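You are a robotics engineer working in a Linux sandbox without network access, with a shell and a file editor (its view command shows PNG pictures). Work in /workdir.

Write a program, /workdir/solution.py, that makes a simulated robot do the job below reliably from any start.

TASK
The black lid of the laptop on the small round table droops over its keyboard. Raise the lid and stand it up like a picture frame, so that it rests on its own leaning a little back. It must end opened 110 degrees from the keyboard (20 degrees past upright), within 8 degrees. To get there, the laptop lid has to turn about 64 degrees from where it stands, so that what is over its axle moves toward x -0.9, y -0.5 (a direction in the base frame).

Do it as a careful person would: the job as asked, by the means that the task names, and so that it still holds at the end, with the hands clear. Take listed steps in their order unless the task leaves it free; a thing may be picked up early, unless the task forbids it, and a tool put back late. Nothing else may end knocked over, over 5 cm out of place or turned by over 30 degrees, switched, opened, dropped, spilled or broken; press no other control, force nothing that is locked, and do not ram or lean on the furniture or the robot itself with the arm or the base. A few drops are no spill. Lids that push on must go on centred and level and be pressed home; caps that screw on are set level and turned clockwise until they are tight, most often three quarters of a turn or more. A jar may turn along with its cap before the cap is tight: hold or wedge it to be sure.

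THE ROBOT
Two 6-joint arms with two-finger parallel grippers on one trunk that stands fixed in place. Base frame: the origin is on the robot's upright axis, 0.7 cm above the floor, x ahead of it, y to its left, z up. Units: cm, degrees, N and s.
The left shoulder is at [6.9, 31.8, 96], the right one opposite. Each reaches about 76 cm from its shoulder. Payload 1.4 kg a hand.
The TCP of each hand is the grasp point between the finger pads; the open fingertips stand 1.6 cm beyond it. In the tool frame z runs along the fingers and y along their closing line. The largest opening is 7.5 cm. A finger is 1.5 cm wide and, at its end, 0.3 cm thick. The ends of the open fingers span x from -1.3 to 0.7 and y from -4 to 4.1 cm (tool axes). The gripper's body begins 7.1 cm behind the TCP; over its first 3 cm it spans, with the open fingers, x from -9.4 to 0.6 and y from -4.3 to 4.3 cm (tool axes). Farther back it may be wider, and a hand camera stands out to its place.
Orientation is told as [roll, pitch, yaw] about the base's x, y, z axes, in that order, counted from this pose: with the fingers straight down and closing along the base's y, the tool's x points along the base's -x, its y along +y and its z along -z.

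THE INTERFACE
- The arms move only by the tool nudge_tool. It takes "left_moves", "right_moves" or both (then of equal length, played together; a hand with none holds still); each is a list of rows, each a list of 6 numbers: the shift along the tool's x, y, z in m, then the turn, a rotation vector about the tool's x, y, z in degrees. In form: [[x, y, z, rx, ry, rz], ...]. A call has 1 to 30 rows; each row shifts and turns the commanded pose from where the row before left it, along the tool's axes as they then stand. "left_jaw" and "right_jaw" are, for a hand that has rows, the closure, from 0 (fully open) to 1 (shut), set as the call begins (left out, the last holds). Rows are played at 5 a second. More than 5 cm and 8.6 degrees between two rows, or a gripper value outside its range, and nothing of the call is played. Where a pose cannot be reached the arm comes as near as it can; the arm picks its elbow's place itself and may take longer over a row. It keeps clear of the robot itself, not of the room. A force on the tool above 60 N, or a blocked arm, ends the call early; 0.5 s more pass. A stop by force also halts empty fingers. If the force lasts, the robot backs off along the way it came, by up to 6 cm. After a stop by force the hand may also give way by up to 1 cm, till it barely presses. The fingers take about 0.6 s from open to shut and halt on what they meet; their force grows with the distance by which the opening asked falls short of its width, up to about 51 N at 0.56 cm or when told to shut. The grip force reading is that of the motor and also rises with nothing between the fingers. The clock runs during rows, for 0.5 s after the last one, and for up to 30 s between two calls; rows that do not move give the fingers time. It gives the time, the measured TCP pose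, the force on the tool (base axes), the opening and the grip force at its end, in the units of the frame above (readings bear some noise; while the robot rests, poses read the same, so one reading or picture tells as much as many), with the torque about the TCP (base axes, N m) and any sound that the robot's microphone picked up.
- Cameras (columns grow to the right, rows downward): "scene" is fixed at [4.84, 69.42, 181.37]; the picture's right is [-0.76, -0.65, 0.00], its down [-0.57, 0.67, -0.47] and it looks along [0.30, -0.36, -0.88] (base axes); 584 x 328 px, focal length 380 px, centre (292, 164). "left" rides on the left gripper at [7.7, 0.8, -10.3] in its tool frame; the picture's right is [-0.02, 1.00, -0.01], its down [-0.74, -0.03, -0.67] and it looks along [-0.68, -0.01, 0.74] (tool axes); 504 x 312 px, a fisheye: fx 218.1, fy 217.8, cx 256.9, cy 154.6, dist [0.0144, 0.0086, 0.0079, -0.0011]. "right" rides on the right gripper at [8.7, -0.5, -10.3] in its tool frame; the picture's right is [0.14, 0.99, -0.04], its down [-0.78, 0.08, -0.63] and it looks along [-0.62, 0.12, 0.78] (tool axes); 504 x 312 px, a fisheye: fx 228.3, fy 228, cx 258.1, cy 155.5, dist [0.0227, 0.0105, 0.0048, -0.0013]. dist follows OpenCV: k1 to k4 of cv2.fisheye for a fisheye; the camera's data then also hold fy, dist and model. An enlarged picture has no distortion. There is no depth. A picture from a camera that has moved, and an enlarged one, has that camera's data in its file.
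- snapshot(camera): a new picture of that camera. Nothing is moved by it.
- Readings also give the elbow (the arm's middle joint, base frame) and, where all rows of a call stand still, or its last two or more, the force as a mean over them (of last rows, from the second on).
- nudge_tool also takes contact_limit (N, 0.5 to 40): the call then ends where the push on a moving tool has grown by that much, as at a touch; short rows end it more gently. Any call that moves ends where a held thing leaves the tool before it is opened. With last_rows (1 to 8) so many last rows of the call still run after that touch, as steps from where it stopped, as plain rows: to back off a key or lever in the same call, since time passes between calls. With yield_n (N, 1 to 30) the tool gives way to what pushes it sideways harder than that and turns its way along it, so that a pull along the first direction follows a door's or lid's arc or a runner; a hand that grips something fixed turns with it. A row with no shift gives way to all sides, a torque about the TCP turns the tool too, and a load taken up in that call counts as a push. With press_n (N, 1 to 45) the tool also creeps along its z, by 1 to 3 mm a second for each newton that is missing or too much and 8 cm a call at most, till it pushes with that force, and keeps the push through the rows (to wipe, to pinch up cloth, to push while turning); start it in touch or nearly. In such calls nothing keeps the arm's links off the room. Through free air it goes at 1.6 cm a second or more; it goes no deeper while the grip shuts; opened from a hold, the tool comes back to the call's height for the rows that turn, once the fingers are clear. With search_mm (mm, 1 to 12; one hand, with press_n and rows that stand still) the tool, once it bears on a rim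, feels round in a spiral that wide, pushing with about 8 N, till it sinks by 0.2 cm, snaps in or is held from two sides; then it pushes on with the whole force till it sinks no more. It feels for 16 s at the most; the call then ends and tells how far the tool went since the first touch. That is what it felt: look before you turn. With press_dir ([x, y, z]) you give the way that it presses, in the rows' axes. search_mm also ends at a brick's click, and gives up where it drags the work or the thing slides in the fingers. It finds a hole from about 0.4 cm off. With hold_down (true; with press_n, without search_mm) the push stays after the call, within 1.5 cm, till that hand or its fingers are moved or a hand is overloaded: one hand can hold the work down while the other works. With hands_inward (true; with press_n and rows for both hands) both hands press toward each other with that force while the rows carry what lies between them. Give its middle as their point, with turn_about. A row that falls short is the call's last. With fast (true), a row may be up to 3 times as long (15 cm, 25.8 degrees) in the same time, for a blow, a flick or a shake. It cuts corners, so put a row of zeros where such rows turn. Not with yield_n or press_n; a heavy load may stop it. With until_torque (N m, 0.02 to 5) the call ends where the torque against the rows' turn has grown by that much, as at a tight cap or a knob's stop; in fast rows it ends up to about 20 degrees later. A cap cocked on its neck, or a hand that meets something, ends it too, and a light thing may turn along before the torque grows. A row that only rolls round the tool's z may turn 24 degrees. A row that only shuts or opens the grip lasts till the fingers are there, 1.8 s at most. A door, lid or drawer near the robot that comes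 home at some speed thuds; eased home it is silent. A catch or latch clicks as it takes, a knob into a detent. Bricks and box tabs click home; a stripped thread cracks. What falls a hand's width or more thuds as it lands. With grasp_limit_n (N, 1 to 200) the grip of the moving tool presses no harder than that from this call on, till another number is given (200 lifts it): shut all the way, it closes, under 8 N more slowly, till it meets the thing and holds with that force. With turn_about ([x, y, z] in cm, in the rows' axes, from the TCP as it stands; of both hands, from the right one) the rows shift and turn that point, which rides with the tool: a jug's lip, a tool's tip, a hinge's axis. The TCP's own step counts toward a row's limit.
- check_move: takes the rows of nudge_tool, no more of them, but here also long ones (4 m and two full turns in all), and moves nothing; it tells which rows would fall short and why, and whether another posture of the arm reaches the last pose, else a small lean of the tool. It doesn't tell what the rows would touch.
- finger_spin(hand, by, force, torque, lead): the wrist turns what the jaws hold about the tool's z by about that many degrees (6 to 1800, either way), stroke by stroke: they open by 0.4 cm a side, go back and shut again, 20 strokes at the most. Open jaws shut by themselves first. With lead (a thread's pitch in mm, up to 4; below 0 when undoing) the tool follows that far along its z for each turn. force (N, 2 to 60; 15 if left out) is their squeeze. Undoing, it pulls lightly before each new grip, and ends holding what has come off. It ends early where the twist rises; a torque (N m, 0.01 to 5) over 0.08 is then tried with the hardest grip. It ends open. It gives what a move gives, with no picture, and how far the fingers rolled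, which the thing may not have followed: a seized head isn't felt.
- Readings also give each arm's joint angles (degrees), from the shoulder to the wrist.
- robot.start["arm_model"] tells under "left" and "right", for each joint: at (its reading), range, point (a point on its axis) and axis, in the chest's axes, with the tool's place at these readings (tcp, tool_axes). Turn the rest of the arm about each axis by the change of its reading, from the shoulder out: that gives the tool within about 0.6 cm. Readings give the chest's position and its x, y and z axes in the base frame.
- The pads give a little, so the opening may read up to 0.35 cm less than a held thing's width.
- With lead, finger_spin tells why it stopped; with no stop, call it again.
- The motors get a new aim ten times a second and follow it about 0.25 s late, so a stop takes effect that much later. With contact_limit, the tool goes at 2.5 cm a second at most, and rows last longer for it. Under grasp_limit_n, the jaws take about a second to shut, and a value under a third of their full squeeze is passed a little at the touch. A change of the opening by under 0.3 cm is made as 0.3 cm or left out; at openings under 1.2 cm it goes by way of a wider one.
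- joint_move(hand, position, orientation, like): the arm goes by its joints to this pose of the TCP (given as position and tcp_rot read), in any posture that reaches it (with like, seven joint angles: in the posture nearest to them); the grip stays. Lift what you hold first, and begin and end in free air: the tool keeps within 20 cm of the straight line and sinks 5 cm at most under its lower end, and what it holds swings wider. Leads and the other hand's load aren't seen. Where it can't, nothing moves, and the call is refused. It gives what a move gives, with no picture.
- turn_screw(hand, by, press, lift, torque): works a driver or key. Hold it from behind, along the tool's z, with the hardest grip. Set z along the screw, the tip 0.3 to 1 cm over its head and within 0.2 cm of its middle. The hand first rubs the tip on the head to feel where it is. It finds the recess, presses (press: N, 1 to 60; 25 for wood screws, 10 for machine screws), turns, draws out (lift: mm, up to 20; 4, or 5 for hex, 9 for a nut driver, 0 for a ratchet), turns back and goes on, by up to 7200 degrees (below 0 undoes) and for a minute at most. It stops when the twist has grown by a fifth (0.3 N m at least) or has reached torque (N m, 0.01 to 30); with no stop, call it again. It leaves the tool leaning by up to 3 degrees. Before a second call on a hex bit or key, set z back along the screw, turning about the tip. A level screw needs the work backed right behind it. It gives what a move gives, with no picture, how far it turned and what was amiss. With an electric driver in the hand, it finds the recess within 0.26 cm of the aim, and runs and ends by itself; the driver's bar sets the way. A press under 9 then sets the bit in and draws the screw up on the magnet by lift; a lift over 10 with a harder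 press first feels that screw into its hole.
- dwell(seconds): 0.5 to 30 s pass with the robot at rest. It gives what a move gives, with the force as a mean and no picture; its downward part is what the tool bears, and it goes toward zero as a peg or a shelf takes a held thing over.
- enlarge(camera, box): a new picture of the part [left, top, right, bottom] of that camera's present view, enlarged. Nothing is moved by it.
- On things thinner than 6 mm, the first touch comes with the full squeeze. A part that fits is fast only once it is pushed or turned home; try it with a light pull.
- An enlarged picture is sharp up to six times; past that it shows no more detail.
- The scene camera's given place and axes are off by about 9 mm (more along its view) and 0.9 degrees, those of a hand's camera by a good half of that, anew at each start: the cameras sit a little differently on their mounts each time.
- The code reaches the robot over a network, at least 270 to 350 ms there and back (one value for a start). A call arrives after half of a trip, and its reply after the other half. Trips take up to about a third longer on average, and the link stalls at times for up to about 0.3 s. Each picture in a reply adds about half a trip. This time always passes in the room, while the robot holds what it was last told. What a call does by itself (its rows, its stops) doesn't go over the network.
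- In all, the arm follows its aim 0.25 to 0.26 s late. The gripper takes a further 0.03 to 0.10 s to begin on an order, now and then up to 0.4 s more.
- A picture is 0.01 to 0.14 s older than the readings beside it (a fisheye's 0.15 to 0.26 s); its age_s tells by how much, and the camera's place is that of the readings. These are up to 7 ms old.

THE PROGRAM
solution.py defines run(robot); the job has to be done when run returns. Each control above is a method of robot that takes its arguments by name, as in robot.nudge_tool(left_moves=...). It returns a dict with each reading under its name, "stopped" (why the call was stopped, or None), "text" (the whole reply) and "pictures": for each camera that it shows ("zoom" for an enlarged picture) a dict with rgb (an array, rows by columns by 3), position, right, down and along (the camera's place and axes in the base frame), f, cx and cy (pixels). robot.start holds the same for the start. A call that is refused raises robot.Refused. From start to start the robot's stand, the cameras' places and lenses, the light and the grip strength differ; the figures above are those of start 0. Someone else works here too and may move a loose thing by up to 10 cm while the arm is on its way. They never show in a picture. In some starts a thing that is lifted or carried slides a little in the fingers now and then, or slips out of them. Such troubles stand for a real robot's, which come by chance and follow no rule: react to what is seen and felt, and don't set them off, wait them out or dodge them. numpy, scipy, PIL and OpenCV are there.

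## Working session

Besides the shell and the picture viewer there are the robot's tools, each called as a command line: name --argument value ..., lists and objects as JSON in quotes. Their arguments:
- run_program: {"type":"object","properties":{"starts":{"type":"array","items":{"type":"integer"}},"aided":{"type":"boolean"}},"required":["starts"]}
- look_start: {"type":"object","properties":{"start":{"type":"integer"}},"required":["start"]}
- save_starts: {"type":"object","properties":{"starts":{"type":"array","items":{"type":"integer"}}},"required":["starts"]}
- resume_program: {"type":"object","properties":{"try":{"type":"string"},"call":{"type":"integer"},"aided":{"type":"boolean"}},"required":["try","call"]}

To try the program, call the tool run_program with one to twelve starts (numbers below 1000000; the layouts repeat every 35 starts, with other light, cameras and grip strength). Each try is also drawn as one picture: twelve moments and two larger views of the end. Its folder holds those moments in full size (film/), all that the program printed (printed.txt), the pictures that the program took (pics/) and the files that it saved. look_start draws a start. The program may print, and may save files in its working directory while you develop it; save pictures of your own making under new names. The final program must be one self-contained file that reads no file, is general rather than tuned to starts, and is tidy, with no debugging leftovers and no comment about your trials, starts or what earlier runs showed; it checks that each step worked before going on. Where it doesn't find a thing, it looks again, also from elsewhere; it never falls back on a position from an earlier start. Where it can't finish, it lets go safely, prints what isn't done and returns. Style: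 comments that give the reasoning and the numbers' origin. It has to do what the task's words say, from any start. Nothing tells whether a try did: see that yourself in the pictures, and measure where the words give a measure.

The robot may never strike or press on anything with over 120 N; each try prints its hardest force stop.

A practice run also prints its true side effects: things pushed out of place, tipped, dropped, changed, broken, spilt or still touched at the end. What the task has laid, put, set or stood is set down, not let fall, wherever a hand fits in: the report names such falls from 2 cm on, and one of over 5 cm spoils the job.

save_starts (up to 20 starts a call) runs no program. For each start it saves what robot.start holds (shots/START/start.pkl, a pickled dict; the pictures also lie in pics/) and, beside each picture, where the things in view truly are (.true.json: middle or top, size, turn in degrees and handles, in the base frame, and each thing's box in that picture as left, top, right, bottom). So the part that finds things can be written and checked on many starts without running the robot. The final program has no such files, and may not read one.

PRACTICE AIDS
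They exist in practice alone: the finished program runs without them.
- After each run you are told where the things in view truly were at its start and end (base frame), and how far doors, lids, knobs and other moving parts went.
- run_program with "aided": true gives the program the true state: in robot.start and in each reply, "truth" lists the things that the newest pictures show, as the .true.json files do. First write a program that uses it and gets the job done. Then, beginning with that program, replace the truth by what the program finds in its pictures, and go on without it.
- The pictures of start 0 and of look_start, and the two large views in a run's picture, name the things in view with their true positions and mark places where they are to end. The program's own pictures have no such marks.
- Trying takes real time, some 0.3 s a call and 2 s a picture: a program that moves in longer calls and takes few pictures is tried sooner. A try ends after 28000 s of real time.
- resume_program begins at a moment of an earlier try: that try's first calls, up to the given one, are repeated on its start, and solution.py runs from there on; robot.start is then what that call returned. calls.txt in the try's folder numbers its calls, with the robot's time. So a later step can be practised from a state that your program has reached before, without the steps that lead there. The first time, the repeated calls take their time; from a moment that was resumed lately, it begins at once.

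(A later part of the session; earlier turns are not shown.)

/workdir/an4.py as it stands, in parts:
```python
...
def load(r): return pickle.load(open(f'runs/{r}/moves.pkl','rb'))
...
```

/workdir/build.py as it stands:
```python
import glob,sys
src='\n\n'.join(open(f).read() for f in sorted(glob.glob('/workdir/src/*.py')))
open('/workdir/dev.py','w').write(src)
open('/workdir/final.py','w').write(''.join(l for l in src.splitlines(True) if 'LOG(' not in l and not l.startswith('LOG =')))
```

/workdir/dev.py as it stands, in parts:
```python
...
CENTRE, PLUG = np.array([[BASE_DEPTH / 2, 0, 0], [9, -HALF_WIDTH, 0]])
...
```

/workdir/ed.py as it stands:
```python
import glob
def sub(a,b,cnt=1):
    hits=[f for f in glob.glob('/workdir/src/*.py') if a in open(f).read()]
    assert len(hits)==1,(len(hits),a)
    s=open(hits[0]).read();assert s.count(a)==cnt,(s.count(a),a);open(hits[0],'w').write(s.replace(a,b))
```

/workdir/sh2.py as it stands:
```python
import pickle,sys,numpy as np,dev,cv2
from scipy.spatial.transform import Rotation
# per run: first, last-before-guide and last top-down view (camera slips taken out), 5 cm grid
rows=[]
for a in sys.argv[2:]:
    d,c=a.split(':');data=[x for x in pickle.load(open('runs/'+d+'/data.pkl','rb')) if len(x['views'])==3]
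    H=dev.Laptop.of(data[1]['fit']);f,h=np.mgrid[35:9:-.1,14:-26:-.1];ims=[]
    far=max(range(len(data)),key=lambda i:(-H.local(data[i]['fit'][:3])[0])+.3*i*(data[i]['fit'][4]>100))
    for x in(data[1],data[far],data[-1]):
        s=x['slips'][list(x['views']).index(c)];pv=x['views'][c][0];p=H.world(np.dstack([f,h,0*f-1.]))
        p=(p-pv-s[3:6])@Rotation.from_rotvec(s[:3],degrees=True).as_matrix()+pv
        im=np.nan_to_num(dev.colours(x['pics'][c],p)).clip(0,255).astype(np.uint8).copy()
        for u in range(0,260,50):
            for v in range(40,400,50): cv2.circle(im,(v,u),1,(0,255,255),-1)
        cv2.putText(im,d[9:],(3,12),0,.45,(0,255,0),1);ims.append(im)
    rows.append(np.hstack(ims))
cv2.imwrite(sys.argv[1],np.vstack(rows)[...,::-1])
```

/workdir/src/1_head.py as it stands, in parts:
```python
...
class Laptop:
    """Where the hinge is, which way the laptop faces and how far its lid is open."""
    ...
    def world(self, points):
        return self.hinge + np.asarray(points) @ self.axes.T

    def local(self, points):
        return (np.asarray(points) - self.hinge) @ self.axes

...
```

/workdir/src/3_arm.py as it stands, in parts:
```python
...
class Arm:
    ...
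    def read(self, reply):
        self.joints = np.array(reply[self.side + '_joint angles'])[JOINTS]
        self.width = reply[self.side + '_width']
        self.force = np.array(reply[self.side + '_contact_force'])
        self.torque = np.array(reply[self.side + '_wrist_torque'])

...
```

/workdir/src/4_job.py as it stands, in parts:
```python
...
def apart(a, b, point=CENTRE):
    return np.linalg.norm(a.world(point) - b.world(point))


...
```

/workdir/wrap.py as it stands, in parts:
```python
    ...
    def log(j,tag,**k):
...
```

View /tmp/a.png

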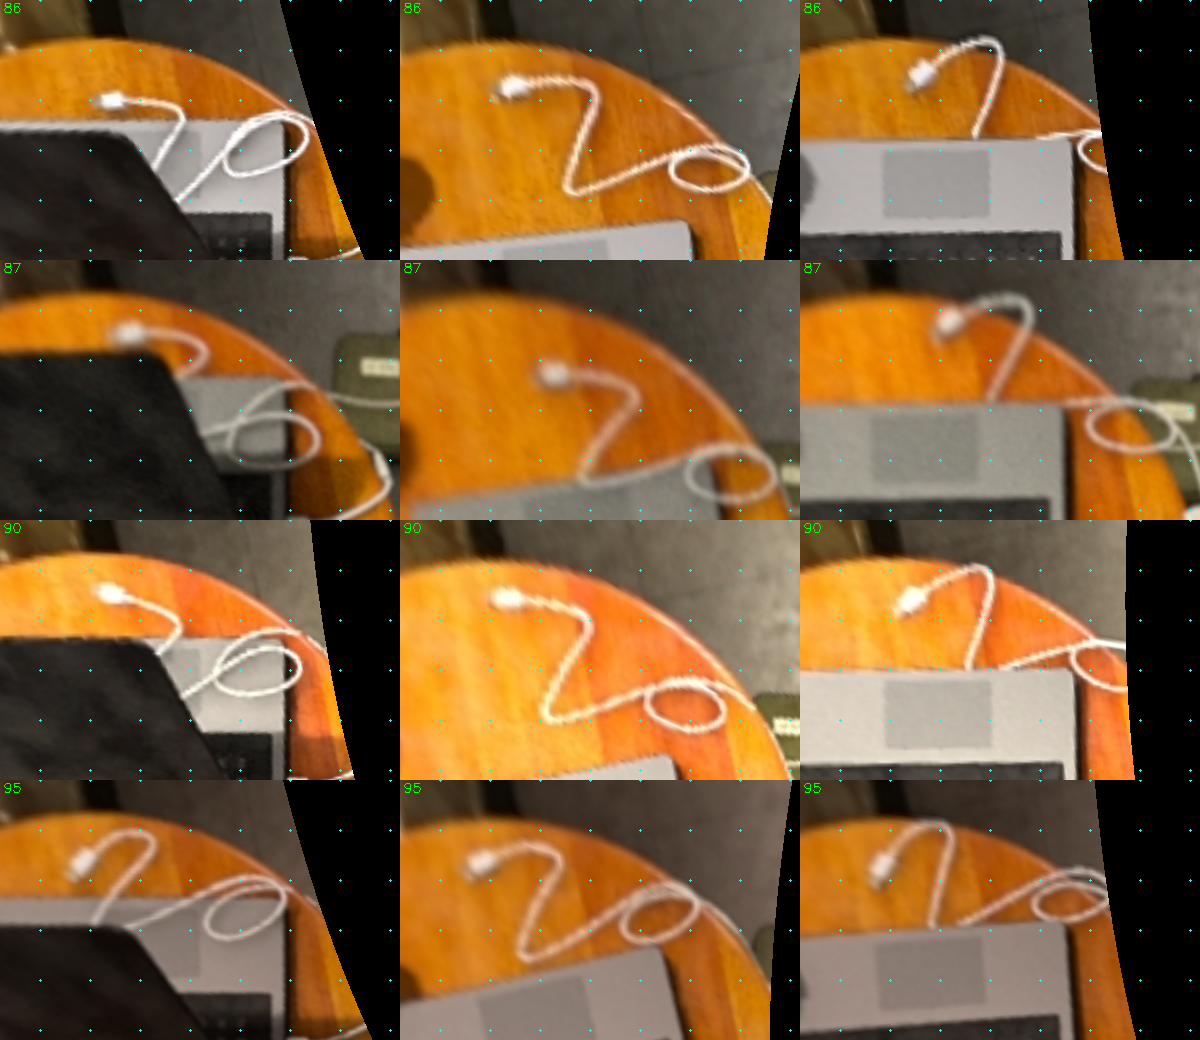

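```bash
cd /workdir; cat > an22.py <<'EOF'
import pickle,glob,sys,numpy as np,dev
for d in sorted(glob.glob('runs/0[3-9]*_start*')):
    if d[5:]<sys.argv[1]: continue
    try: data=pickle.load(open(d+'/data.pkl','rb'));log=open(d+'/log.txt').read().splitlines()
    except Exception: continue
    if len(data)<3 or data[1]['true'] is None: continue
    Ht,Hf=dev.Laptop.of(data[1]['true']),dev.Laptop.of(data[1]['fit']);k=-1;g=0
    for l in log:
        if l.startswith('guide'): g+=1
        if l.startswith('sight'):
            k+=1
            if g and data[k]['true'] is not None and len(data[k]['views'])==3:
                T,F=dev.Laptop.of(data[k]['true']),dev.Laptop.of(data[k]['fit'])
                a=Ht.local(T.world(dev.CENTRE))-dev.CENTRE;b=Hf.local(F.world(dev.CENTRE))-dev.CENTRE
                print(d[5:],g,'true',a[:2].round(1),'%.0f'%(T.yaw-Ht.yaw),'seen',b[:2].round(1),'%.0f'%(F.yaw-Hf.yaw),'d %.1f %.1f'%(np.hypot(*a[:2]),np.hypot(*b[:2])));g=0
EOF
python an22.py 040
```

```text
042_start42 19 true [-10.6   2.8] -1 seen [-10.9   2.9] -0 d 11.0 11.3
042_start42 5 true [-2.8 -0.9] -2 seen [-2.9 -0.8] -1 d 2.9 3.0
042_start51 6 true [-3.2 -0.2] 1 seen [-3.1  0.1] 1 d 3.2 3.1
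042_start57 10 true [-21.6   5.2] 8 seen [-21.5   5.2] 7 d 22.2 22.2
042_start57 17 true [-0.3  0.2] 1 seen [-0.3  0.8] 1 d 0.4 0.9
042_start57 3 true [-1.3  0.6] 5 seen [-1.3  1.1] 5 d 1.4 1.7
042_start57 10 true [-0.7  0.7] 4 seen [-0.7  1.1] 4 d 1.0 1.3
042_start57 10 true [-1.3  1. ] 6 seen [-1.3  1.4] 6 d 1.7 1.9
042_start57 3 true [-1.5  1.2] 6 seen [-1.5  1.6] 6 d 1.9 2.2
042_start57 3 true [-1.2  1.3] 5 seen [-1.2  1.6] 5 d 1.7 2.0
042_start57 3 true [-1.4  1.2] 5 seen [-1.4  1.6] 5 d 1.8 2.1
042_start57 3 true [-1.3  1.2] 6 seen [-1.4  1.6] 6 d 1.7 2.1
042_start57 3 true [-1.1  1.3] 5 seen [-1.2  1.7] 5 d 1.7 2.1
042_start57 3 true [-1.3  1.2] 6 seen [-1.3  1.6] 6 d 1.7 2.0
042_start57 3 true [-1.3  1.4] 6 seen [-1.3  1.8] 6 d 1.9 2.2
042_start57 3 true [-1.2  1. ] 5 seen [-1.3  1.5] 5 d 1.6 1.9
042_start57 3 true [-1.3  1.2] 5 seen [-1.3  1.7] 5 d 1.8 2.1
042_start57 3 true [-1.1  1. ] 4 seen [-1.1  1.5] 4 d 1.5 1.9
042_start68 10 true [-3.5 -0.5] 1 seen [-3.7 -0.5] 0 d 3.5 3.7
046_start45 12 true [-3.1 -0.7] -1 seen [-3.1 -0.8] -1 d 3.2 3.2
046_start57 12 true [-3.  -0.2] 1 seen [-2.9 -0.2] 1 d 3.0 2.9
046_start58 6 true [-4.1 -0.6] -2 seen [-3.9 -0.7] -2 d 4.2 4.0
046_start58 1 true [-3.8 -0.7] -3 seen [-3.5 -0.8] -3 d 3.8 3.6
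047_start45 8 true [-2.5 -0.9] -1 seen [-2.5 -0.8] -1 d 2.6 2.7
047_start58 6 true [-3.7 -1. ] -2 seen [-3.5 -1. ] -2 d 3.8 3.7
047_start58 2 true [-3.4 -0.6] -5 seen [-3.3 -0.6] -4 d 3.5 3.4
047_start70 8 true [-2.7 -1.6] -3 seen [-2.3 -1.1] -2 d 3.1 2.5
047_start74 5 true [-2.5 -0.8] -1 seen [-2.4 -0.5] -1 d 2.6 2.5
047_start75 6 true [-2.  -0.1] 1 seen [-2.4 -0.1] 1 d 2.0 2.4
047_start77 16 true [-2.4 -0.3] 0 seen [-2.8 -0.2] -0 d 2.4 2.8
047_start78 9 true [-6.5 -0.2] 12 seen [-6.2  0.1] 10 d 6.5 6.2
047_start78 11 true [-2.3  0.4] 1 seen [-2.   0.6] 1 d 2.3 2.1
047_start79 10 true [-2.7 -1. ] -1 seen [-3.2 -0.7] -0 d 2.9 3.3
054_start86 6 true [-2.2  1. ] 1 seen [-2.2  1. ] 1 d 2.4 2.4
054_start87 13 true [-2.7  1.6] 1 seen [-2.8  2. ] 0 d 3.1 3.4
054_start90 11 true [-2.8  0.5] 0 seen [-3.2  0.8] 1 d 2.9 3.3
054_start91 9 true [-3.6 -0.1] -1 seen [-3.4 -0.1] -0 d 3.6 3.4
054_start95 10 true [-3.1  1.6] 2 seen [-3.7  1.9] 3 d 3.5 4.2
054_start95 9 true [-2.8  0.9] 4 seen [-3.2  1. ] 4 d 3.0 3.4
054_start98 7 true [-1.8 -0.3] -3 seen [-2.   0.1] -3 d 1.8 2.0
```

```bash
cd /workdir; cat > e24.py <<'EOF'
from ed import sub
sub("BACK_TO = [-2.8, .6, 0]","BACK_TO = [-3.7, .3, 0]")
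sub("misplaced = max(apart(laptop, home), apart(laptop, home, PLUG)) > (3.7 if self.guides < 2 else 4.6)",
    "misplaced = max(apart(laptop, home), apart(laptop, home, PLUG) - .6) > (4.3 if self.guides < 3 else 4.7)")
EOF
PYTHONPATH=. python e24.py; python build.py; time python try2.py "[R(n,5) for n in (1,2,3,5,7,8,10,12,16,21,27,28)]"; cp wrap.py solution.py
```

```text
ok 1,5 t3.2 p0.9 m0.17 |W 63(-1 0)-1|D+0 63(-10 -1)10|P 110(-11 -1)13|G 110(-5 0)-2|G 110(-4 -1)-2|G 110(-4 0)-3| tilt 2  
ok 2,5 t4.4 p0.48 m0.49 |W 62(-1 0)-1|D-4 63(-10 -0)1|P 116(-9 -0)1|G 116(-9 0)-0|P 116(-9 0)-0|G 115(-4 0)0|G 115(-3 1)-1|P 115(-3 1)-1|G 115(-3 1)-2|P 115(-3 1)-2| tilt 5  
ok 3,5 t3.6 p0.73 m0.28 |W 60(-0 -0)-0|D+0 60(-8 -1)6|P 110(-8 -1)6|G 110(-3 1)1| tilt 0  
ok 5,5 t4.1 p0.74 m0.15 |W 55(-1 -0)-2|D-4 55(-12 -2)2|P 109(-13 -2)7|G 109(-4 1)1| tilt 0  
ok 7,5 t2.5 p0.39 m0.38 |L+0 46(-4 -0)-1|L+0 46(-12 -1)-2|L+0 47(-18 -1)-1|P 112(-18 -1)-1|G 112(-3 1)-0| tilt 5  
ok 8,5 t0.51 p0.41 m0.2 |W 69(-0 -0)-0|D+0 80(-6 -1)2|P 109(-6 -1)2|G 112(-2 1)-1| tilt 0  
ok 10,5 t0.81 p0.86 m0.23 |W 69(-0 -0)-0|P 115(-0 -0)-0| tilt 0  
ok 12,5 t3.9 p0.42 m0.45 |W 62(-0 -0)-0|D+2 62(-5 -0)4|P 62(-5 -0)4|D-2 62(-12 -2)6|P 112(-12 -2)6|G 112(-3 0)-0| tilt 2  
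ok 16,5 t4.1 p0.78 m0.16 |W 61(-1 -0)-0|D+0 61(-9 -1)8|W 61(-10 -1)7|P 110(-11 -1)10|G 110(-3 1)-0| tilt 0  
FAIL 21,5 t4.5 p0.43 m0.19 |W 55(-0 -0)-0|R-0 55(-3 0)-1|D+2 55(-8 0)-0|D-2 55(-11 0)-0|W 55(-12 0)-1|P 56(-26 -0)-7|P 108(-27 0)-2| tilt 7  Not done: the laptop has slid too far to go on safely
ok 27,5 t4 p0.62 m0.33 |W 63(-0 -0)-0|P 63(-0 -0)-0|D-2 63(-11 -1)3|P 112(-10 -1)3|G 112(-3 -0)-2| tilt 3  
ok 28,5 t1.2 p0.47 m0.49 |W 68(-0 0)-0|P 121(-0 -0)-0|G 110(0 -0)-0|P 110(0 -0)-0| tilt 0  
real	1m10.541s
user	2m15.524s
sys	0m0.222s
```

```bash
cd /workdir; python try2.py "R(21,5)" "pull|straddled|seated|ease" | tail -62 | cut -c1-190 | head -40
```

```text
seated st 0 f 143 h -117 z 1 w0.0| th 55.0 d(-0.0 0.0) yaw -0.0 tilt 0.0 rf1>base [1 2 -13]
straddled skew 52 est 55 r 203 w0.0| th 55.0 d(0.8 0.0) yaw -0.5 tilt 0.0 rf1>lid [-2 0 -1]
seated st 0 f 143 h -117 z 0 w0.0| th 55.0 d(-2.8 0.0) yaw -0.9 tilt 0.0 rf1>base [1 2 -13]
straddled skew 74 est 56 r 232 w7.5| th 55.0 d(-1.2 0.3) yaw -4.6 tilt 0.0 f0>lid [-4 0 -3] f1>lid [2 -0 -1] rf1>base [1 1 -12]
seated st 0 f 143 h -117 z 1 w0.0| th 55.0 d(-7.5 0.2) yaw -0.3 tilt 0.0 rf1>base [1 2 -13]
straddled skew 65 est 56 r 223 w7.5| th 54.9 d(-7.5 0.2) yaw -0.5 tilt 0.0 f0>lid [-5 -0 -2] f1>lid [3 -0 -2] rf1>base [2 2 -13]
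seated st 0 f 145 h -117 z 1 w0.0| th 54.9 d(-11.4 0.1) yaw -0.3 tilt 0.0 rf1>base [1 2 -13]
seated st -1 f 165 h -122 z 1 w0.0| th 54.9 d(-11.6 0.2) yaw -0.7 tilt 0.0 rf1>base [1 2 -15]
straddled skew 58 est 55 r 218 w7.5| th 54.9 d(-11.6 0.2) yaw -0.5 tilt 0.0 f0>lid [-3 0 -2] f1>lid [1 -0 -1] rf1>base [3 2 -30]
pull s 54 T 0 est 56 r 218 f 0 h 0 z -0 w7.5| th 54.8 d(-11.6 0.2) yaw -0.5 tilt 0.0 f0>lid [-5 1 -2] f1>lid [1 0 -1] rf1>base [4 1 -36]
pull s 53 T 5 est 56 r 218 f 0 h 0 z -0 w7.5| th 54.8 d(-11.6 0.2) yaw -0.5 tilt 0.0 f0>lid [-7 1 -2] rf1>base [5 1 -36]
pull s 56 T 10 est 57 r 220 f 0 h 0 z -0 w7.4| th 54.9 d(-11.6 0.2) yaw -0.3 tilt 0.0 f0>lid [-20 1 -4] f1>lid [10 0 -7] rf1>base [7 0 -36]
pull s 56 T 13 est 57 r 220 f 0 h 0 z -0 w7.4| th 55.0 d(-11.6 0.2) yaw -0.3 tilt 0.0 f0>lid [-23 1 -6] f1>lid [10 0 -7] rf1>base [8 -0 -36]
pull s 56 T 19 est 57 r 220 f 1 h 0 z -0 w7.4| th 55.0 d(-11.6 0.2) yaw -0.3 tilt 0.0 f0>lid [-27 1 -6] f1>lid [10 0 -7] rf1>base [10 -1 -36]
pull s 56 T 24 est 57 r 220 f 1 h 1 z -0 w7.4| th 55.1 d(-11.6 0.2) yaw -0.3 tilt 0.0 f0>lid [-29 1 -7] f1>lid [10 0 -7] rf1>base [10 -1 -36]
pull s 56 T 29 est 57 r 220 f 0 h 1 z -0 w7.4| th 55.2 d(-11.7 0.2) yaw 0.0 tilt 0.0 f0>lid [-30 2 -7] f1>lid [10 -0 -7] rf1>base [10 -2 -36]
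pull s 56 T 33 est 58 r 217 f -3 h 2 z 0 w7.2| th 55.3 d(-12.2 0.2) yaw 0.7 tilt 0.0 f0>lid [-32 1 -6] f1>lid [11 0 -7] rf1>base [10 -2 -37]
pull s 55 T 37 est 59 r 215 f 0 h 2 z -0 w7.0| th 55.4 d(-12.7 0.3) yaw 1.4 tilt 0.0 f0>lid [-35 2 -6] f1>lid [12 0 -8] rf1>base [12 -2 -37]
pull s 54 T 40 est 61 r 212 f -1 h 2 z -0 w6.8| th 55.6 d(-13.2 0.3) yaw 2.0 tilt 0.0 f0>lid [-37 2 -3] f1>lid [15 1 -10] rf1>base [10 -2 -37]
pull s 52 T 43 est 62 r 210 f -4 h 2 z 0 w6.6| th 55.8 d(-13.7 0.3) yaw 2.5 tilt 0.0 f0>lid [-40 1 -2] f1>lid [18 1 -12] rf1>base [11 -3 -37]
pull s 50 T 46 est 80 r 186 f 48 h -17 z -17 w4.8| th 56.2 d(-19.5 -0.7) yaw -4.2 tilt 0.1 f0>lid [-40 -1 -14] f1>lid [28 -8 -15]
ease est 98 w3.9| th 56.3 d(-25.1 0.0) yaw -5.9 tilt 0.1 f0>lid [-24 4 13] f1>lid [24 -2 -18]
ease est 104 w3.5| th 56.3 d(-25.3 0.1) yaw -5.9 tilt 6.8 f0>lid [-36 -1 2] f1>lid [37 2 -7]
seated st -1 f 164 h -124 z 1 w0.0| th 56.1 d(-25.6 -0.2) yaw -6.7 tilt 0.0 rf1>base [2 4 -18]
straddled skew 39 est 55 r 206 w7.5| th 56.1 d(-25.6 -0.2) yaw -6.5 tilt 0.0 f0>lid [-3 1 0] rf1>base [3 3 -33]
pull s 36 T 0 est 57 r 216 f 0 h 0 z -0 w7.5| th 56.1 d(-25.6 -0.2) yaw -6.5 tilt 0.0 f0>lid [-3 0 0] rf1>base [4 3 -39]
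pull s 34 T 2 est 58 r 218 f 0 h 0 z -0 w7.5| th 56.1 d(-25.6 -0.2) yaw -6.5 tilt 0.0 f0>lid [-6 1 1] rf1>base [4 2 -39]
pull s 36 T 6 est 59 r 219 f -0 h 1 z -0 w4.2| th 56.2 d(-25.7 -0.2) yaw -6.0 tilt 0.0 f0>lid [-20 2 -5] f1>lid [9 -1 -4] rf1>base [7 2 -39]
pull s 35 T 11 est 59 r 219 f -0 h 1 z -0 w4.2| th 56.2 d(-25.7 -0.2) yaw -6.0 tilt 0.0 f0>lid [-27 4 -5] f1>lid [15 -2 -6] rf1>base [7 1 -39]
pull s 35 T 16 est 59 r 219 f -0 h 1 z -0 w4.2| th 56.2 d(-25.7 -0.2) yaw -6.0 tilt 0.0 f0>lid [-29 4 -5] f1>lid [16 -2 -6] rf1>base [8 1 -40]
pull s 36 T 21 est 59 r 219 f 0 h 1 z -0 w4.2| th 56.4 d(-25.7 -0.1) yaw -5.8 tilt 0.0 f0>lid [-31 6 -4] f1>lid [15 -3 -6] rf1>base [9 -1 -37]
pull s 37 T 25 est 60 r 218 f -1 h 3 z -0 w4.3| th 56.5 d(-26.0 -0.0) yaw -4.9 tilt 0.0 f0>lid [-33 5 -4] f1>lid [15 -3 -6] rf1>base [10 -2 -36]
pull s 37 T 29 est 61 r 216 f -1 h 4 z -0 w4.3| th 56.6 d(-26.4 0.1) yaw -4.0 tilt 0.0 f0>lid [-34 5 -3] f1>lid [15 -2 -6] rf1>base [10 -3 -37]
pull s 37 T 33 est 62 r 214 f -1 h 4 z -0 w4.3| th 56.8 d(-26.9 0.1) yaw -3.2 tilt 0.0 f0>lid [-36 6 -1] f1>lid [17 -2 -7] rf1>base [9 -4 -37]
pull s 37 T 36 est 63 r 213 f -1 h 4 z -0 w4.3| th 56.9 d(-27.2 0.1) yaw -2.6 tilt 0.0 f0>lid [-40 5 1] f1>lid [20 -1 -8] rf1>base [10 -4 -37]
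pull s 36 T 40 est 63 r 213 f -1 h 4 z -0 w4.2| th 57.1 d(-27.4 0.1) yaw -2.2 tilt 0.0 f0>lid [-44 4 3] f1>lid [25 -1 -10] rf1>base [10 -4 -38]
pull s 36 T 44 est 64 r 213 f -2 h 4 z -0 w4.1| th 58.0 d(-27.4 0.1) yaw -2.1 tilt 0.0 f0>lid [-49 4 3] f1>lid [30 -0 -11] rf1>base [10 -4 -38]
pull s 35 T 47 est 67 r 213 f -2 h 4 z -0 w3.8| th 60.2 d(-27.4 0.1) yaw -2.1 tilt 0.0 f0>lid [-54 3 1] f1>lid [35 -0 -10] rf1>base [10 -4 -38]
pull s 33 T 49 est 70 r 215 f -2 h 4 z -0 w3.5| th 63.0 d(-27.4 0.1) yaw -2.1 tilt 0.0 f0>lid [-55 3 -1] f1>lid [36 -0 -8] rf1>base [10 -4 -39]
pull s 30 T 49 est 73 r 216 f -1 h 4 z -0 w3.2| th 66.1 d(-27.4 0.1) yaw -2.1 tilt 0.0 f0>lid [-54 2 -3] f1>lid [37 1 -6] rf1>base [10 -4 -39]
```

run_program --starts '[91,97,86,87,98,105,106,108,109,110,112,113]' --aided true

```text
start 91: the program ran to its end; ended at 382 s after 209 calls; force stops 0; side effects: none; picture: runs/055_start91/film.png
truly, at the start (base frame, cm): laptop lid middle [57.7, -9.2, 85.9], turned to 55.0 degrees (shut 0.0, open 130.0); parts carton middle [52.9, 24.0, 80.0], turned 87.0 degrees; adapter lead middle [56.9, -31.1, 75.3]; laptop cable plug middle [56.6, -25.0, 75.7], turned 166.0 degrees; parts box lid middle [53.9, 13.2, 79.6], turned 103.0 degrees; small parts box middle [53.9, 13.2, 77.3], turned 103.0 degrees; small screwdriver middle [29.5, -10.5, 75.7], turned 96.0 degrees; small screwdriver middle [29.1, 8.6, 75.7], turned -23.0 degrees; laptop middle [63.0, -10.6, 75.7], turned 166.0 degrees; usb cable middle [70.5, -21.9, 75.3]; water bottle middle [69.3, 11.0, 88.5], turned 131.0 degrees; bottle cap middle [69.3, 11.0, 103.4], turned 131.0 degrees
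truly, at the end (base frame, cm): laptop lid middle [43.5, -5.6, 86.8], turned to 109.6 degrees (shut 0.0, open 130.0); bottle cap middle [69.3, 11.0, 103.4], turned 131.0 degrees; adapter lead middle [51.5, -30.2, 75.6]; laptop cable plug middle [52.5, -23.8, 75.7], turned 166.0 degrees; parts box lid middle [53.9, 13.2, 79.6], turned 103.0 degrees; usb adapter middle [53.5, -35.5, 72.2], turned 1.0 degrees; water bottle middle [69.3, 11.0, 88.5], turned 131.0 degrees
truly, parts that move: laptop lid turns from 0 (shut) to 130 (open) degrees: 55 at the start, 54.3 to 109.8 on the way, 109.6 at the end; laptop power key slides from 0 (shut) to 1 (open) mm: -0 at the start, -0 to -0 on the way, -0 at the end
Done: the lid stands at 110 degrees.
T44 55(0 0)0|W 56(-1 0)-1c[0 -1 0]|D+2 55(-7 0)0c[-3 -3 0]|D-2 54(-12 0)2|Pc[-4 -3 0]-4 110(-14 0)8|G 110(-4 0)1| err 0.3 0.3 0.0 1.1 0.5 sh 0.66 cable at 22

start 97: the program ran to its end; ended at 408 s after 211 calls; force stops 0; side effects: none; picture: runs/055_start97/film.png
truly, at the start (base frame, cm): laptop lid middle [62.6, 0.5, 85.7], turned to 62.7 degrees (shut 0.0, open 130.0); parts carton middle [58.4, 32.4, 79.1], turned 107.0 degrees; parts box lid middle [58.9, 22.3, 78.8], turned 90.0 degrees; small parts box middle [58.9, 22.3, 76.5], turned 90.0 degrees; small screwdriver middle [36.5, 8.4, 74.7], turned -73.0 degrees; adapter lead middle [65.0, -21.5, 74.4]; small screwdriver middle [38.0, -1.6, 74.7], turned 94.0 degrees; usb adapter middle [69.5, -24.4, 71.2], turned 13.0 degrees; water bottle middle [75.2, 21.0, 87.7], turned 123.0 degrees; bottle cap middle [75.2, 21.0, 102.5], turned 123.0 degrees; laptop middle [69.3, -0.6, 74.8], turned 171.0 degrees; usb cable middle [77.4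, -10.9, 74.5]
truly, at the end (base frame, cm): laptop lid middle [49.4, 2.9, 85.9], turned to 110.8 degrees (shut 0.0, open 130.0); bottle cap middle [75.2, 21.0, 102.5], turned 123.0 degrees; adapter lead middle [60.9, -20.7, 74.8]; laptop cable plug middle [60.5, -14.3, 74.9], turned 172.0 degrees; parts box lid middle [58.9, 22.3, 78.8], turned 90.0 degrees; usb adapter middle [64.6, -25.5, 72.2], turned 23.0 degrees; water bottle middle [75.2, 21.0, 87.7], turned 123.0 degrees
truly, parts that move: laptop lid turns from 0 (shut) to 130 (open) degrees: 62.7 at the start, 61.5 to 110.9 on the way, 110.8 at the end; laptop power key slides from 0 (shut) to 1 (open) mm: -0 at the start, -0 to -0 on the way, -0 at the end
Done: the lid stands at 111 degrees.
T33 63(0 0)0|W 62(0 0)-1|D+0 62(-8 0)1|Pc[-1 -2 0]-6 62(-9 0)6|Pc[-1 -2 0]-4 111(-12 0)15|G 111(-4 1)1| err 0.7 0.4 0.2 0.6 1.7 sh 0.62 cable at 21

start 86: the program ran to its end; ended at 459 s after 259 calls; force stops 0; side effects: cable plug was pushed out of place; picture: runs/055_start86/film.png
truly, at the start (base frame, cm): laptop lid middle [63.4, -2.0, 84.5], turned to 61.0 degrees (shut 0.0, open 130.0); parts carton middle [55.9, 29.8, 78.0], turned 131.0 degrees; parts box lid middle [58.1, 19.6, 77.7], turned 104.0 degrees; small parts box middle [58.1, 19.6, 75.4], turned 104.0 degrees; small screwdriver middle [38.1, 11.0, 73.7], turned -33.0 degrees; small screwdriver middle [38.0, -2.8, 73.7], turned 144.0 degrees; adapter lead middle [65.8, -23.9, 73.3]; water bottle middle [75.8, 18.2, 86.6], turned 66.0 degrees; bottle cap middle [75.8, 18.2, 101.5], turned 66.0 degrees; usb cable middle [76.7, -14.4, 73.7]; laptop middle [69.8, -2.9, 73.8], turned 171.0 degrees
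truly, at the end (base frame, cm): laptop lid middle [50.7, 0.8, 84.7], turned to 112.0 degrees (shut 0.0, open 130.0); bottle cap middle [75.8, 18.2, 101.5], turned 66.0 degrees; adapter lead middle [62.0, -22.9, 73.8]; laptop cable plug middle [62.0, -16.4, 73.8], turned 172.0 degrees; parts box lid middle [58.4, 19.8, 77.7], turned 106.0 degrees; water bottle middle [75.8, 18.2, 86.6], turned 66.0 degrees; laptop power key middle [60.5, 11.8, 74.6], slid to -0.0 (shut 0.0, open 0.1); usb adapter middle [64.5, -28.3, 70.7], turned 14.0 degrees; small parts box middle [58.4, 19.8, 75.4], turned 106.0 degrees
truly, parts that move: laptop lid turns from 0 (shut) to 130 (open) degrees: 61 at the start, 59.1 to 112.2 on the way, 112 at the end; laptop power key slides from 0 (shut) to 1 (open) mm: -0 at the start, -0 to -0 on the way, -0 at the end
Done: the lid stands at 112 degrees.
T21 61(0 0)0|W 61(0 0)1|D+2 60(-4 -1)0|c[0 -1 0]D-2 59(-11 -2)1|W c[-1 -3 -1]68(-11 -2)1|Pc[-1 -3 -1]-4 112(-12 -2)7|G 112(-3 1)1| err 1.4 0.3 1.0 0.6 2.5 sh 0.66 cable at 20

start 87: the program ran to its end; ended at 301 s after 177 calls; force stops 0; side effects: none; picture: runs/055_start87/film.png
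truly, at the start (base frame, cm): laptop lid middle [58.9, -7.8, 85.1], turned to 49.2 degrees (shut 0.0, open 130.0); parts carton middle [55.0, 25.4, 79.4], turned 112.0 degrees; adapter lead middle [57.7, -29.4, 75.2]; parts box lid middle [53.9, 15.6, 79.5], turned 97.0 degrees; laptop cable plug middle [57.3, -23.4, 75.6], turned 167.0 degrees; small parts box middle [53.9, 15.6, 77.2], turned 97.0 degrees; small screwdriver middle [26.3, -8.4, 75.5], turned 33.0 degrees; small screwdriver middle [28.2, 6.2, 75.5], turned -68.0 degrees; usb cable middle [68.8, -21.3, 75.6]; laptop middle [63.3, -8.8, 75.6], turned 167.0 degrees; water bottle middle [70.9, 12.7, 88.4], turned 102.0 degrees; bottle cap middle [70.9, 12.7, 103.3], turned 102.0 degrees
truly, at the end (base frame, cm): laptop lid middle [45.1, -3.8, 86.8], turned to 108.9 degrees (shut 0.0, open 130.0); bottle cap middle [70.9, 12.7, 103.3], turned 102.0 degrees; adapter lead middle [54.2, -28.1, 75.6]; laptop cable plug middle [54.4, -21.7, 75.6], turned 168.0 degrees; parts box lid middle [53.9, 15.6, 79.5], turned 97.0 degrees; usb adapter middle [56.6, -33.6, 72.5], turned 13.0 degrees; water bottle middle [70.9, 12.7, 88.4], turned 102.0 degrees
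truly, parts that move: laptop lid turns from 0 (shut) to 130 (open) degrees: 49.2 at the start, 48.8 to 109 on the way, 108.9 at the end; laptop power key slides from 0 (shut) to 1 (open) mm: -0 at the start, -0 to -0 on the way, -0 at the end
Done: the lid stands at 110 degrees.
T22 49(0 0)0|W 63(1 0)-1c[0 -1 0]|D+0 62(-8 -1)2c[-5 -2 0]|P-2 109(-8 -1)8|G 109(-3 1)0| err 1.2 0.9 0.6 0.6 1.1 sh 0.58 cable at 20

start 98: the program ran to its end; ended at 388 s after 215 calls; force stops 0; side effects: none; picture: runs/055_start98/film.png
truly, at the start (base frame, cm): laptop lid middle [57.8, -9.6, 84.5], turned to 55.0 degrees (shut 0.0, open 130.0); parts carton middle [56.3, 23.0, 78.5], turned 100.0 degrees; adapter lead middle [56.2, -31.3, 73.8]; laptop cable plug middle [56.2, -25.2, 74.3], turned 164.0 degrees; parts box lid middle [55.8, 13.1, 78.2], turned 107.0 degrees; small parts box middle [55.8, 13.1, 75.9], turned 107.0 degrees; small screwdriver middle [33.3, -9.6, 74.2], turned 44.0 degrees; small screwdriver middle [33.4, 6.5, 74.2], turned -76.0 degrees; laptop middle [63.1, -11.1, 74.3], turned 164.0 degrees; usb cable middle [69.8, -21.5, 74.0]; water bottle middle [69.5, 10.9, 87.1], turned 68.0 degrees; bottle cap middle [69.5, 10.9, 102.0], turned 68.0 degrees
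truly, at the end (base frame, cm): laptop lid middle [46.2, -5.5, 85.7], turned to 105.6 degrees (shut 0.0, open 130.0); bottle cap middle [69.5, 10.9, 102.0], turned 68.0 degrees; adapter lead middle [51.8, -30.5, 74.2]; laptop cable plug middle [52.6, -24.3, 74.3], turned 160.0 degrees; water bottle middle [69.5, 10.9, 87.1], turned 68.0 degrees; parts box lid middle [55.8, 13.1, 78.2], turned 107.0 degrees; usb adapter middle [54.9, -35.4, 71.1], turned 8.0 degrees; laptop power key middle [56.9, 3.7, 75.1], slid to -0.0 (shut 0.0, open 0.1); small parts box middle [55.8, 13.1, 75.9], turned 107.0 degrees
truly, parts that move: laptop lid turns from 0 (shut) to 130 (open) degrees: 55 at the start, 54.7 to 105.8 on the way, 105.6 at the end; laptop power key slides from 0 (shut) to 1 (open) mm: -0 at the start, -0 to -0 on the way, -0 at the end
Done: the lid stands at 106 degrees.
T33 55(0 0)0|W 64(0 0)0|c[1 0 0]D-2 64(-7 0)4|c[-1 -2 0]D-4 63(-13 -2)9|Pc[-2 -2 0]-3 106(-15 -2)15|G 106(-3 0)-4| err 0.5 1.1 0.2 0.8 0.8 sh 0.64 cable at 21

start 105: the program ran to its end; ended at 287 s after 160 calls; force stops 0; side effects: usb cable was pushed out of place; picture: runs/055_start105/film.png
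truly, at the start (base frame, cm): laptop lid middle [54.3, 36.7, 83.3], turned to 46.4 degrees (shut 0.0, open 130.0); parts carton middle [35.3, 61.0, 78.2], turned 170.0 degrees; parts box lid middle [34.1, 50.2, 78.0], turned 127.0 degrees; small parts box middle [34.1, 50.2, 75.7], turned 127.0 degrees; water bottle middle [49.2, 60.5, 86.9], turned 95.0 degrees; bottle cap middle [49.2, 60.5, 101.8], turned 95.0 degrees; small screwdriver middle [23.1, 29.1, 74.0], turned -65.0 degrees; supplies carton middle [66.2, -37.1, 60.9], turned 131.0 degrees
truly, at the end (base frame, cm): laptop lid middle [39.8, 28.5, 84.7], turned to 115.9 degrees (shut 0.0, open 130.0); bottle cap middle [49.2, 60.5, 101.8], turned 95.0 degrees; laptop cable plug middle [59.3, 20.5, 74.1], turned -155.0 degrees; adapter lead middle [62.4, 15.1, 73.6]; parts box lid middle [34.1, 50.2, 78.0], turned 127.0 degrees; water bottle middle [49.2, 60.5, 86.9], turned 95.0 degrees
truly, parts that move: laptop lid turns from 0 (shut) to 130 (open) degrees: 46.4 at the start, 45.1 to 116.4 on the way, 115.9 at the end; laptop power key slides from 0 (shut) to 1 (open) mm: -0 at the start, -0 to -0 on the way, -0 at the end
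Done: the lid stands at 115 degrees.
T11 46(0 0)0|L+0 46(-5 0)-4|L+1 c[-2 -1 0]45(-13 0)-4|L+1 c[-5 -3 0]45(-17 1)-4|Pc[-6 -4 0]-8 116(-16 1)-5|G 116(-4 -1)-3| err 1.5 0.5 0.7 0.7 5.9 sh 0.71 cable at 20 LEAN 2

start 106: the program ran to its end; ended at 397 s after 216 calls; force stops 0; side effects: none; picture: runs/055_start106/film.png
truly, at the start (base frame, cm): laptop lid middle [59.5, -9.8, 85.4], turned to 62.9 degrees (shut 0.0, open 130.0); parts carton middle [59.4, 22.8, 78.1], turned 93.0 degrees; laptop cable plug middle [59.5, -25.8, 74.5], turned 165.0 degrees; adapter lead middle [59.6, -31.9, 74.0]; parts box lid middle [57.4, 12.2, 78.3], turned 99.0 degrees; small parts box middle [57.4, 12.2, 76.1], turned 99.0 degrees; small screwdriver middle [33.9, 4.4, 74.4], turned -121.0 degrees; small screwdriver middle [32.5, -1.7, 74.4], turned 71.0 degrees; laptop middle [66.1, -11.6, 74.4], turned 165.0 degrees; usb cable middle [72.5, -22.5, 74.2]; water bottle middle [72.9, 11.6, 87.3], turned 109.0 degrees; bottle cap middle [72.9, 11.6, 102.1], turned 109.0 degrees
truly, at the end (base frame, cm): laptop lid middle [47.6, -6.4, 85.5], turned to 110.6 degrees (shut 0.0, open 130.0); bottle cap middle [72.9, 11.6, 102.1], turned 109.0 degrees; adapter lead middle [54.4, -31.5, 74.1]; laptop cable plug middle [55.4, -25.3, 74.5], turned 162.0 degrees; parts box lid middle [57.4, 12.2, 78.3], turned 99.0 degrees; water bottle middle [72.9, 11.6, 87.3], turned 109.0 degrees; usb adapter middle [57.1, -36.1, 70.7], turned -3.0 degrees; laptop power key middle [59.0, 2.8, 75.3], slid to -0.0 (shut 0.0, open 0.1)
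truly, parts that move: laptop lid turns from 0 (shut) to 130 (open) degrees: 62.9 at the start, 62.6 to 110.8 on the way, 110.6 at the end; laptop power key slides from 0 (shut) to 1 (open) mm: -0 at the start, -0 to -0 on the way, -0 at the end
Done: the lid stands at 111 degrees.
T22 63(0 0)0|W 68(0 0)1|P-4 69(0 0)1|D-2 69(-11 -1)4|Pc[-2 -2 0]-3 111(-11 -1)5|G 111(-3 -1)-3| err 0.5 0.2 0.2 0.5 0.5 sh 0.65 cable at 21

start 108: the program ran to its end; ended at 399 s after 217 calls; force stops 0; side effects: none; picture: runs/055_start108/film.png
truly, at the start (base frame, cm): laptop lid middle [58.7, -4.1, 85.5], turned to 60.4 degrees (shut 0.0, open 130.0); parts carton middle [57.6, 28.2, 78.8], turned 101.0 degrees; parts box lid middle [56.1, 18.8, 78.7], turned 89.0 degrees; adapter lead middle [58.3, -26.2, 74.3]; small parts box middle [56.1, 18.8, 76.4], turned 89.0 degrees; usb adapter middle [62.6, -29.4, 71.1], turned 6.0 degrees; small screwdriver middle [34.7, -2.1, 74.8], turned 104.0 degrees; small screwdriver middle [27.8, 4.3, 74.8], turned -59.0 degrees; water bottle middle [71.2, 16.3, 87.6], turned 93.0 degrees; usb cable middle [69.6, -17.1, 74.9]; bottle cap middle [71.2, 16.3, 102.5], turned 93.0 degrees; laptop middle [64.9, -5.9, 74.8], turned 164.0 degrees
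truly, at the end (base frame, cm): laptop lid middle [46.5, -0.5, 85.9], turned to 110.3 degrees (shut 0.0, open 130.0); bottle cap middle [71.2, 16.3, 102.5], turned 93.0 degrees; adapter lead middle [55.1, -25.1, 74.7]; laptop cable plug middle [55.8, -18.7, 74.8], turned 166.0 degrees; usb adapter middle [57.2, -30.4, 71.4], turned 5.0 degrees; parts box lid middle [56.1, 18.8, 78.7], turned 89.0 degrees; water bottle middle [71.2, 16.3, 87.6], turned 93.0 degrees
truly, parts that move: laptop lid turns from 0 (shut) to 130 (open) degrees: 60.4 at the start, 59.2 to 110.4 on the way, 110.3 at the end; laptop power key slides from 0 (shut) to 1 (open) mm: -0 at the start, -0 to -0 on the way, -0 at the end
Done: the lid stands at 111 degrees.
T34 60(0 0)0|W D+0 60(-7 -1)-2c[-4 -3 0]|P-3 62(-9 -1)4c[-4 -3 0]|P-4 110(-11 -1)10c[-4 -3 0]|G 110(-3 1)2| err 1.8 0.8 0.9 0.9 1.1 sh 0.67 cable at 19

start 109: the program ran to its end; ended at 216 s after 115 calls; force stops 0; side effects: none; picture: runs/055_start109/film.png
truly, at the start (base frame, cm): laptop lid middle [61.3, -0.5, 83.5], turned to 49.4 degrees (shut 0.0, open 130.0); parts carton middle [54.3, 31.7, 77.9], turned 108.0 degrees; parts box lid middle [54.0, 21.9, 77.9], turned 94.0 degrees; small parts box middle [54.0, 21.9, 75.6], turned 94.0 degrees; small screwdriver middle [32.3, 10.9, 73.9], turned -91.0 degrees; adapter lead middle [61.9, -22.1, 73.5]; laptop cable plug middle [61.0, -16.1, 74.0], turned 172.0 degrees; water bottle middle [67.9, 21.8, 86.8], turned 90.0 degrees; small screwdriver middle [34.9, 2.6, 73.9], turned 77.0 degrees; bottle cap middle [67.9, 21.8, 101.7], turned 90.0 degrees; usb cable middle [72.7, -12.2, 73.9]; laptop middle [65.8, -1.2, 74.0], turned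 172.0 degrees
truly, at the end (base frame, cm): laptop lid middle [49.2, 1.8, 84.9], turned to 111.7 degrees (shut 0.0, open 130.0); bottle cap middle [67.9, 21.8, 101.7], turned 90.0 degrees; laptop cable plug middle [59.6, -15.9, 74.0], turned 170.0 degrees; adapter lead middle [60.6, -22.0, 73.7]; water bottle middle [67.9, 21.8, 86.8], turned 90.0 degrees; parts box lid middle [54.0, 21.9, 77.9], turned 94.0 degrees; usb adapter middle [65.5, -25.3, 70.8], turned 28.0 degrees; usb cable middle [72.2, -12.4, 73.8]; laptop middle [65.0, -1.1, 74.0], turned 170.0 degrees
truly, parts that move: laptop lid turns from 0 (shut) to 130 (open) degrees: 49.4 at the start, 49.1 to 111.7 on the way, 111.7 at the end
Done: the lid stands at 112 degrees.
T33 49(0 0)0|W 66(-1 0)-2|P-6 112(-1 0)-2| err 0.2 1.3 0.2 1.3 0.4 sh 0.72 cable at 20 end -0.5 -0.3 -0.1

start 110: the program ran to its end; ended at 220 s after 122 calls; force stops 0; side effects: usb cable was pushed out of place; picture: runs/055_start110/film.png
truly, at the start (base frame, cm): laptop lid middle [58.7, 5.0, 84.9], turned to 51.5 degrees (shut 0.0, open 130.0); parts carton middle [47.8, 35.6, 78.8], turned 116.0 degrees; parts box lid middle [51.5, 26.9, 79.0], turned 126.0 degrees; small parts box middle [51.5, 26.9, 76.8], turned 126.0 degrees; small screwdriver middle [26.5, 17.1, 75.1], turned -46.0 degrees; water bottle middle [67.0, 28.9, 88.0], turned 143.0 degrees; adapter lead middle [60.7, -16.6, 74.6]; small screwdriver middle [31.8, 4.7, 75.1], turned 44.0 degrees; bottle cap middle [67.0, 28.9, 102.8], turned 143.0 degrees; laptop cable plug middle [59.5, -10.6, 75.2], turned 175.0 degrees; usb adapter middle [65.5, -19.0, 71.4], turned 16.0 degrees; laptop middle [63.6, 4.6, 75.1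], turned 175.0 degrees; supplies carton middle [28.4, -63.0, 62.0], turned 98.0 degrees
truly, at the end (base frame, cm): laptop lid middle [47.6, 5.7, 86.2], turned to 110.3 degrees (shut 0.0, open 130.0); bottle cap middle [67.0, 28.9, 102.8], turned 143.0 degrees; laptop cable plug middle [57.8, -11.9, 75.2], turned 170.0 degrees; adapter lead middle [58.1, -17.9, 74.1]; water bottle middle [67.0, 28.9, 88.0], turned 143.0 degrees; parts box lid middle [51.5, 26.9, 79.0], turned 126.0 degrees; usb adapter middle [60.5, -20.3, 69.0], turned 10.0 degrees; laptop middle [63.1, 2.8, 75.1], turned 170.0 degrees
truly, parts that move: laptop lid turns from 0 (shut) to 130 (open) degrees: 51.5 at the start, 51.2 to 110.3 on the way, 110.3 at the end
Done: the lid stands at 111 degrees.
T38 52(0 0)0|W 66(1 -2)-10^8|Pc[3 -5 -10]-5 110(0 -2)-5| err 0.7 0.3 0.3 0.3 0.9 sh 0.69 cable at 22

start 112: the program ran to its end; ended at 222 s after 140 calls; force stops 0; side effects: red driver was pushed out of place; laptop was pushed out of place; blue driver was pushed out of place; picture: runs/055_start112/film.png
truly, at the start (base frame, cm): laptop lid middle [54.4, 40.1, 84.6], turned to 46.4 degrees (shut 0.0, open 130.0); parts carton middle [29.3, 61.7, 79.8], turned 145.0 degrees; parts box lid middle [34.8, 53.8, 79.4], turned 125.0 degrees; small parts box middle [34.8, 53.8, 77.1], turned 125.0 degrees; water bottle middle [46.7, 64.6, 88.3], turned -176.0 degrees; bottle cap middle [46.7, 64.6, 103.1], turned -176.0 degrees; small screwdriver middle [22.8, 32.6, 75.4], turned -34.0 degrees; supplies carton middle [65.7, -33.7, 62.3], turned 131.0 degrees
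truly, at the end (base frame, cm): laptop lid middle [26.4, 25.0, 87.1], turned to 75.2 degrees (shut 0.0, open 130.0); small screwdriver middle [18.1, 32.2, 75.4], turned 17.0 degrees; laptop middle [34.6, 28.8, 75.5], turned -155.0 degrees; laptop power key middle [22.2, 36.6, 76.3], slid to -0.0 (shut 0.0, open 0.1); laptop cable plug middle [38.8, 13.6, 75.5], turned -155.0 degrees; adapter lead middle [42.7, 8.9, 74.6]; usb adapter middle [48.6, 8.1, 71.5], turned 4.0 degrees
truly, parts that move: laptop lid turns from 0 (shut) to 130 (open) degrees: 46.4 at the start, 46.1 to 80.9 on the way, 75.2 at the end; laptop power key slides from 0 (shut) to 1 (open) mm: -0 at the start, -0 to -0 on the way, -0 at the end
Not done: the laptop has slid too far to go on safely. The lid was last at 76 degrees, and the laptop 27 cm from its place.
T10 46(0 0)0|L+0 52(-5 0)-2c[-2 -2 0]|H 52(-18 0)-1|H c[-7 -6 0]75(-27 -1)-3| err 0.4 0.6 0.0 0.7 0.4 sh 0.70 cable at 21

start 113: the program ran to its end; ended at 1427 s after 772 calls; force stops 0; side effects: cable plug on the floor; usb cable on the floor; cable plug was pushed out of place; laptop was pushed out of place; usb cable was pushed out of place; picture: runs/055_start113/film.png
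truly, at the start (base frame, cm): laptop lid middle [62.9, -11.0, 85.1], turned to 50.5 degrees (shut 0.0, open 130.0); laptop cable plug middle [60.7, -26.5, 75.5], turned 164.0 degrees; adapter lead middle [60.8, -32.6, 75.0]; small screwdriver middle [39.6, -6.1, 75.4], turned 140.0 degrees; parts carton middle [62.7, 21.1, 79.6], turned 75.0 degrees; parts box lid middle [60.1, 11.9, 79.4], turned 77.0 degrees; small parts box middle [60.1, 11.9, 77.1], turned 77.0 degrees; small screwdriver middle [34.8, 1.3, 75.4], turned -67.0 degrees; laptop middle [67.5, -12.3, 75.5], turned 164.0 degrees; water bottle middle [75.0, 11.0, 88.3], turned 54.0 degrees; usb cable middle [77.4, -24.0, 74.4]; bottle cap middle [75.0, 11.0, 103.1], turned 54.0 degrees
truly, at the end (base frame, cm): laptop lid middle [56.6, -9.2, 85.1], turned to 124.8 degrees (shut 0.0, open 130.0); bottle cap middle [75.0, 11.0, 103.1], turned 54.0 degrees; laptop cable plug middle [61.9, -30.6, 75.5], turned 148.0 degrees; adapter lead middle [59.9, -35.9, 73.4]; water bottle middle [75.0, 11.0, 88.3], turned 54.0 degrees; parts box lid middle [60.1, 11.9, 79.4], turned 77.0 degrees; laptop middle [72.2, -18.8, 75.5], turned 148.0 degrees
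truly, parts that move: laptop lid turns from 0 (shut) to 130 (open) degrees: 50.5 at the start, 50.2 to 125.3 on the way, 124.8 at the end; laptop power key slides from 0 (shut) to 1 (open) mm: -0 at the start, -0 to -0 on the way, -0 at the end
Not done: the steps have run out. The lid was last at 127 degrees, and the laptop 8 cm from its place.
T21 50(0 0)0|W 64(0 0)0|D+2 64(-5 -1)1|Pc[0 -2 0]-4 66(-6 -1)4|c[-1 -2 0]D-4 66(-12 -3)5|Pc[-3 -3 0]-2 118(-11 -3)6|Pc[-3 -3 0]G 118(-10 -3)7|Pc[-3 -3 -1]G 118(-9 -3)7|Pc[-3 -3 -1]G 118(-8 -3)5|Pc[-3 -3 -1]G 119(-6 -2)5|Pc[-3 -3 -1]G 119(-5 -2)5|Pc[-2 -3 -1]G 118(-4 -2)5|Pc[-1 -3 -1]G 119(-3 -3)4|Pc[-1 -3 -2]G 118(-2 -3)3|Pc[0 -3 -2]G 119(-1 -3)2|Pc[1 -3 -9]G 119(0 -3)-1|Pc[1 -3 -9]G 120(2 -3)-2|Pc[2 -4 -10]G 120(2 -3)-4|Pc[0 -2 -12]G 122(4 -4)-7|Pc[0 -2 -12]G 123(5 -4)-11|PG 125(6 -5)-15| err 1.4 0.7 1.2 0.5 1.8 sh 0.77 cable at 24
```

```bash
cd /workdir; python sh2.py /tmp/a.png 055_start86:right 055_start105:right 055_start110:right 055_start108:right
```

```text
(no output)
```

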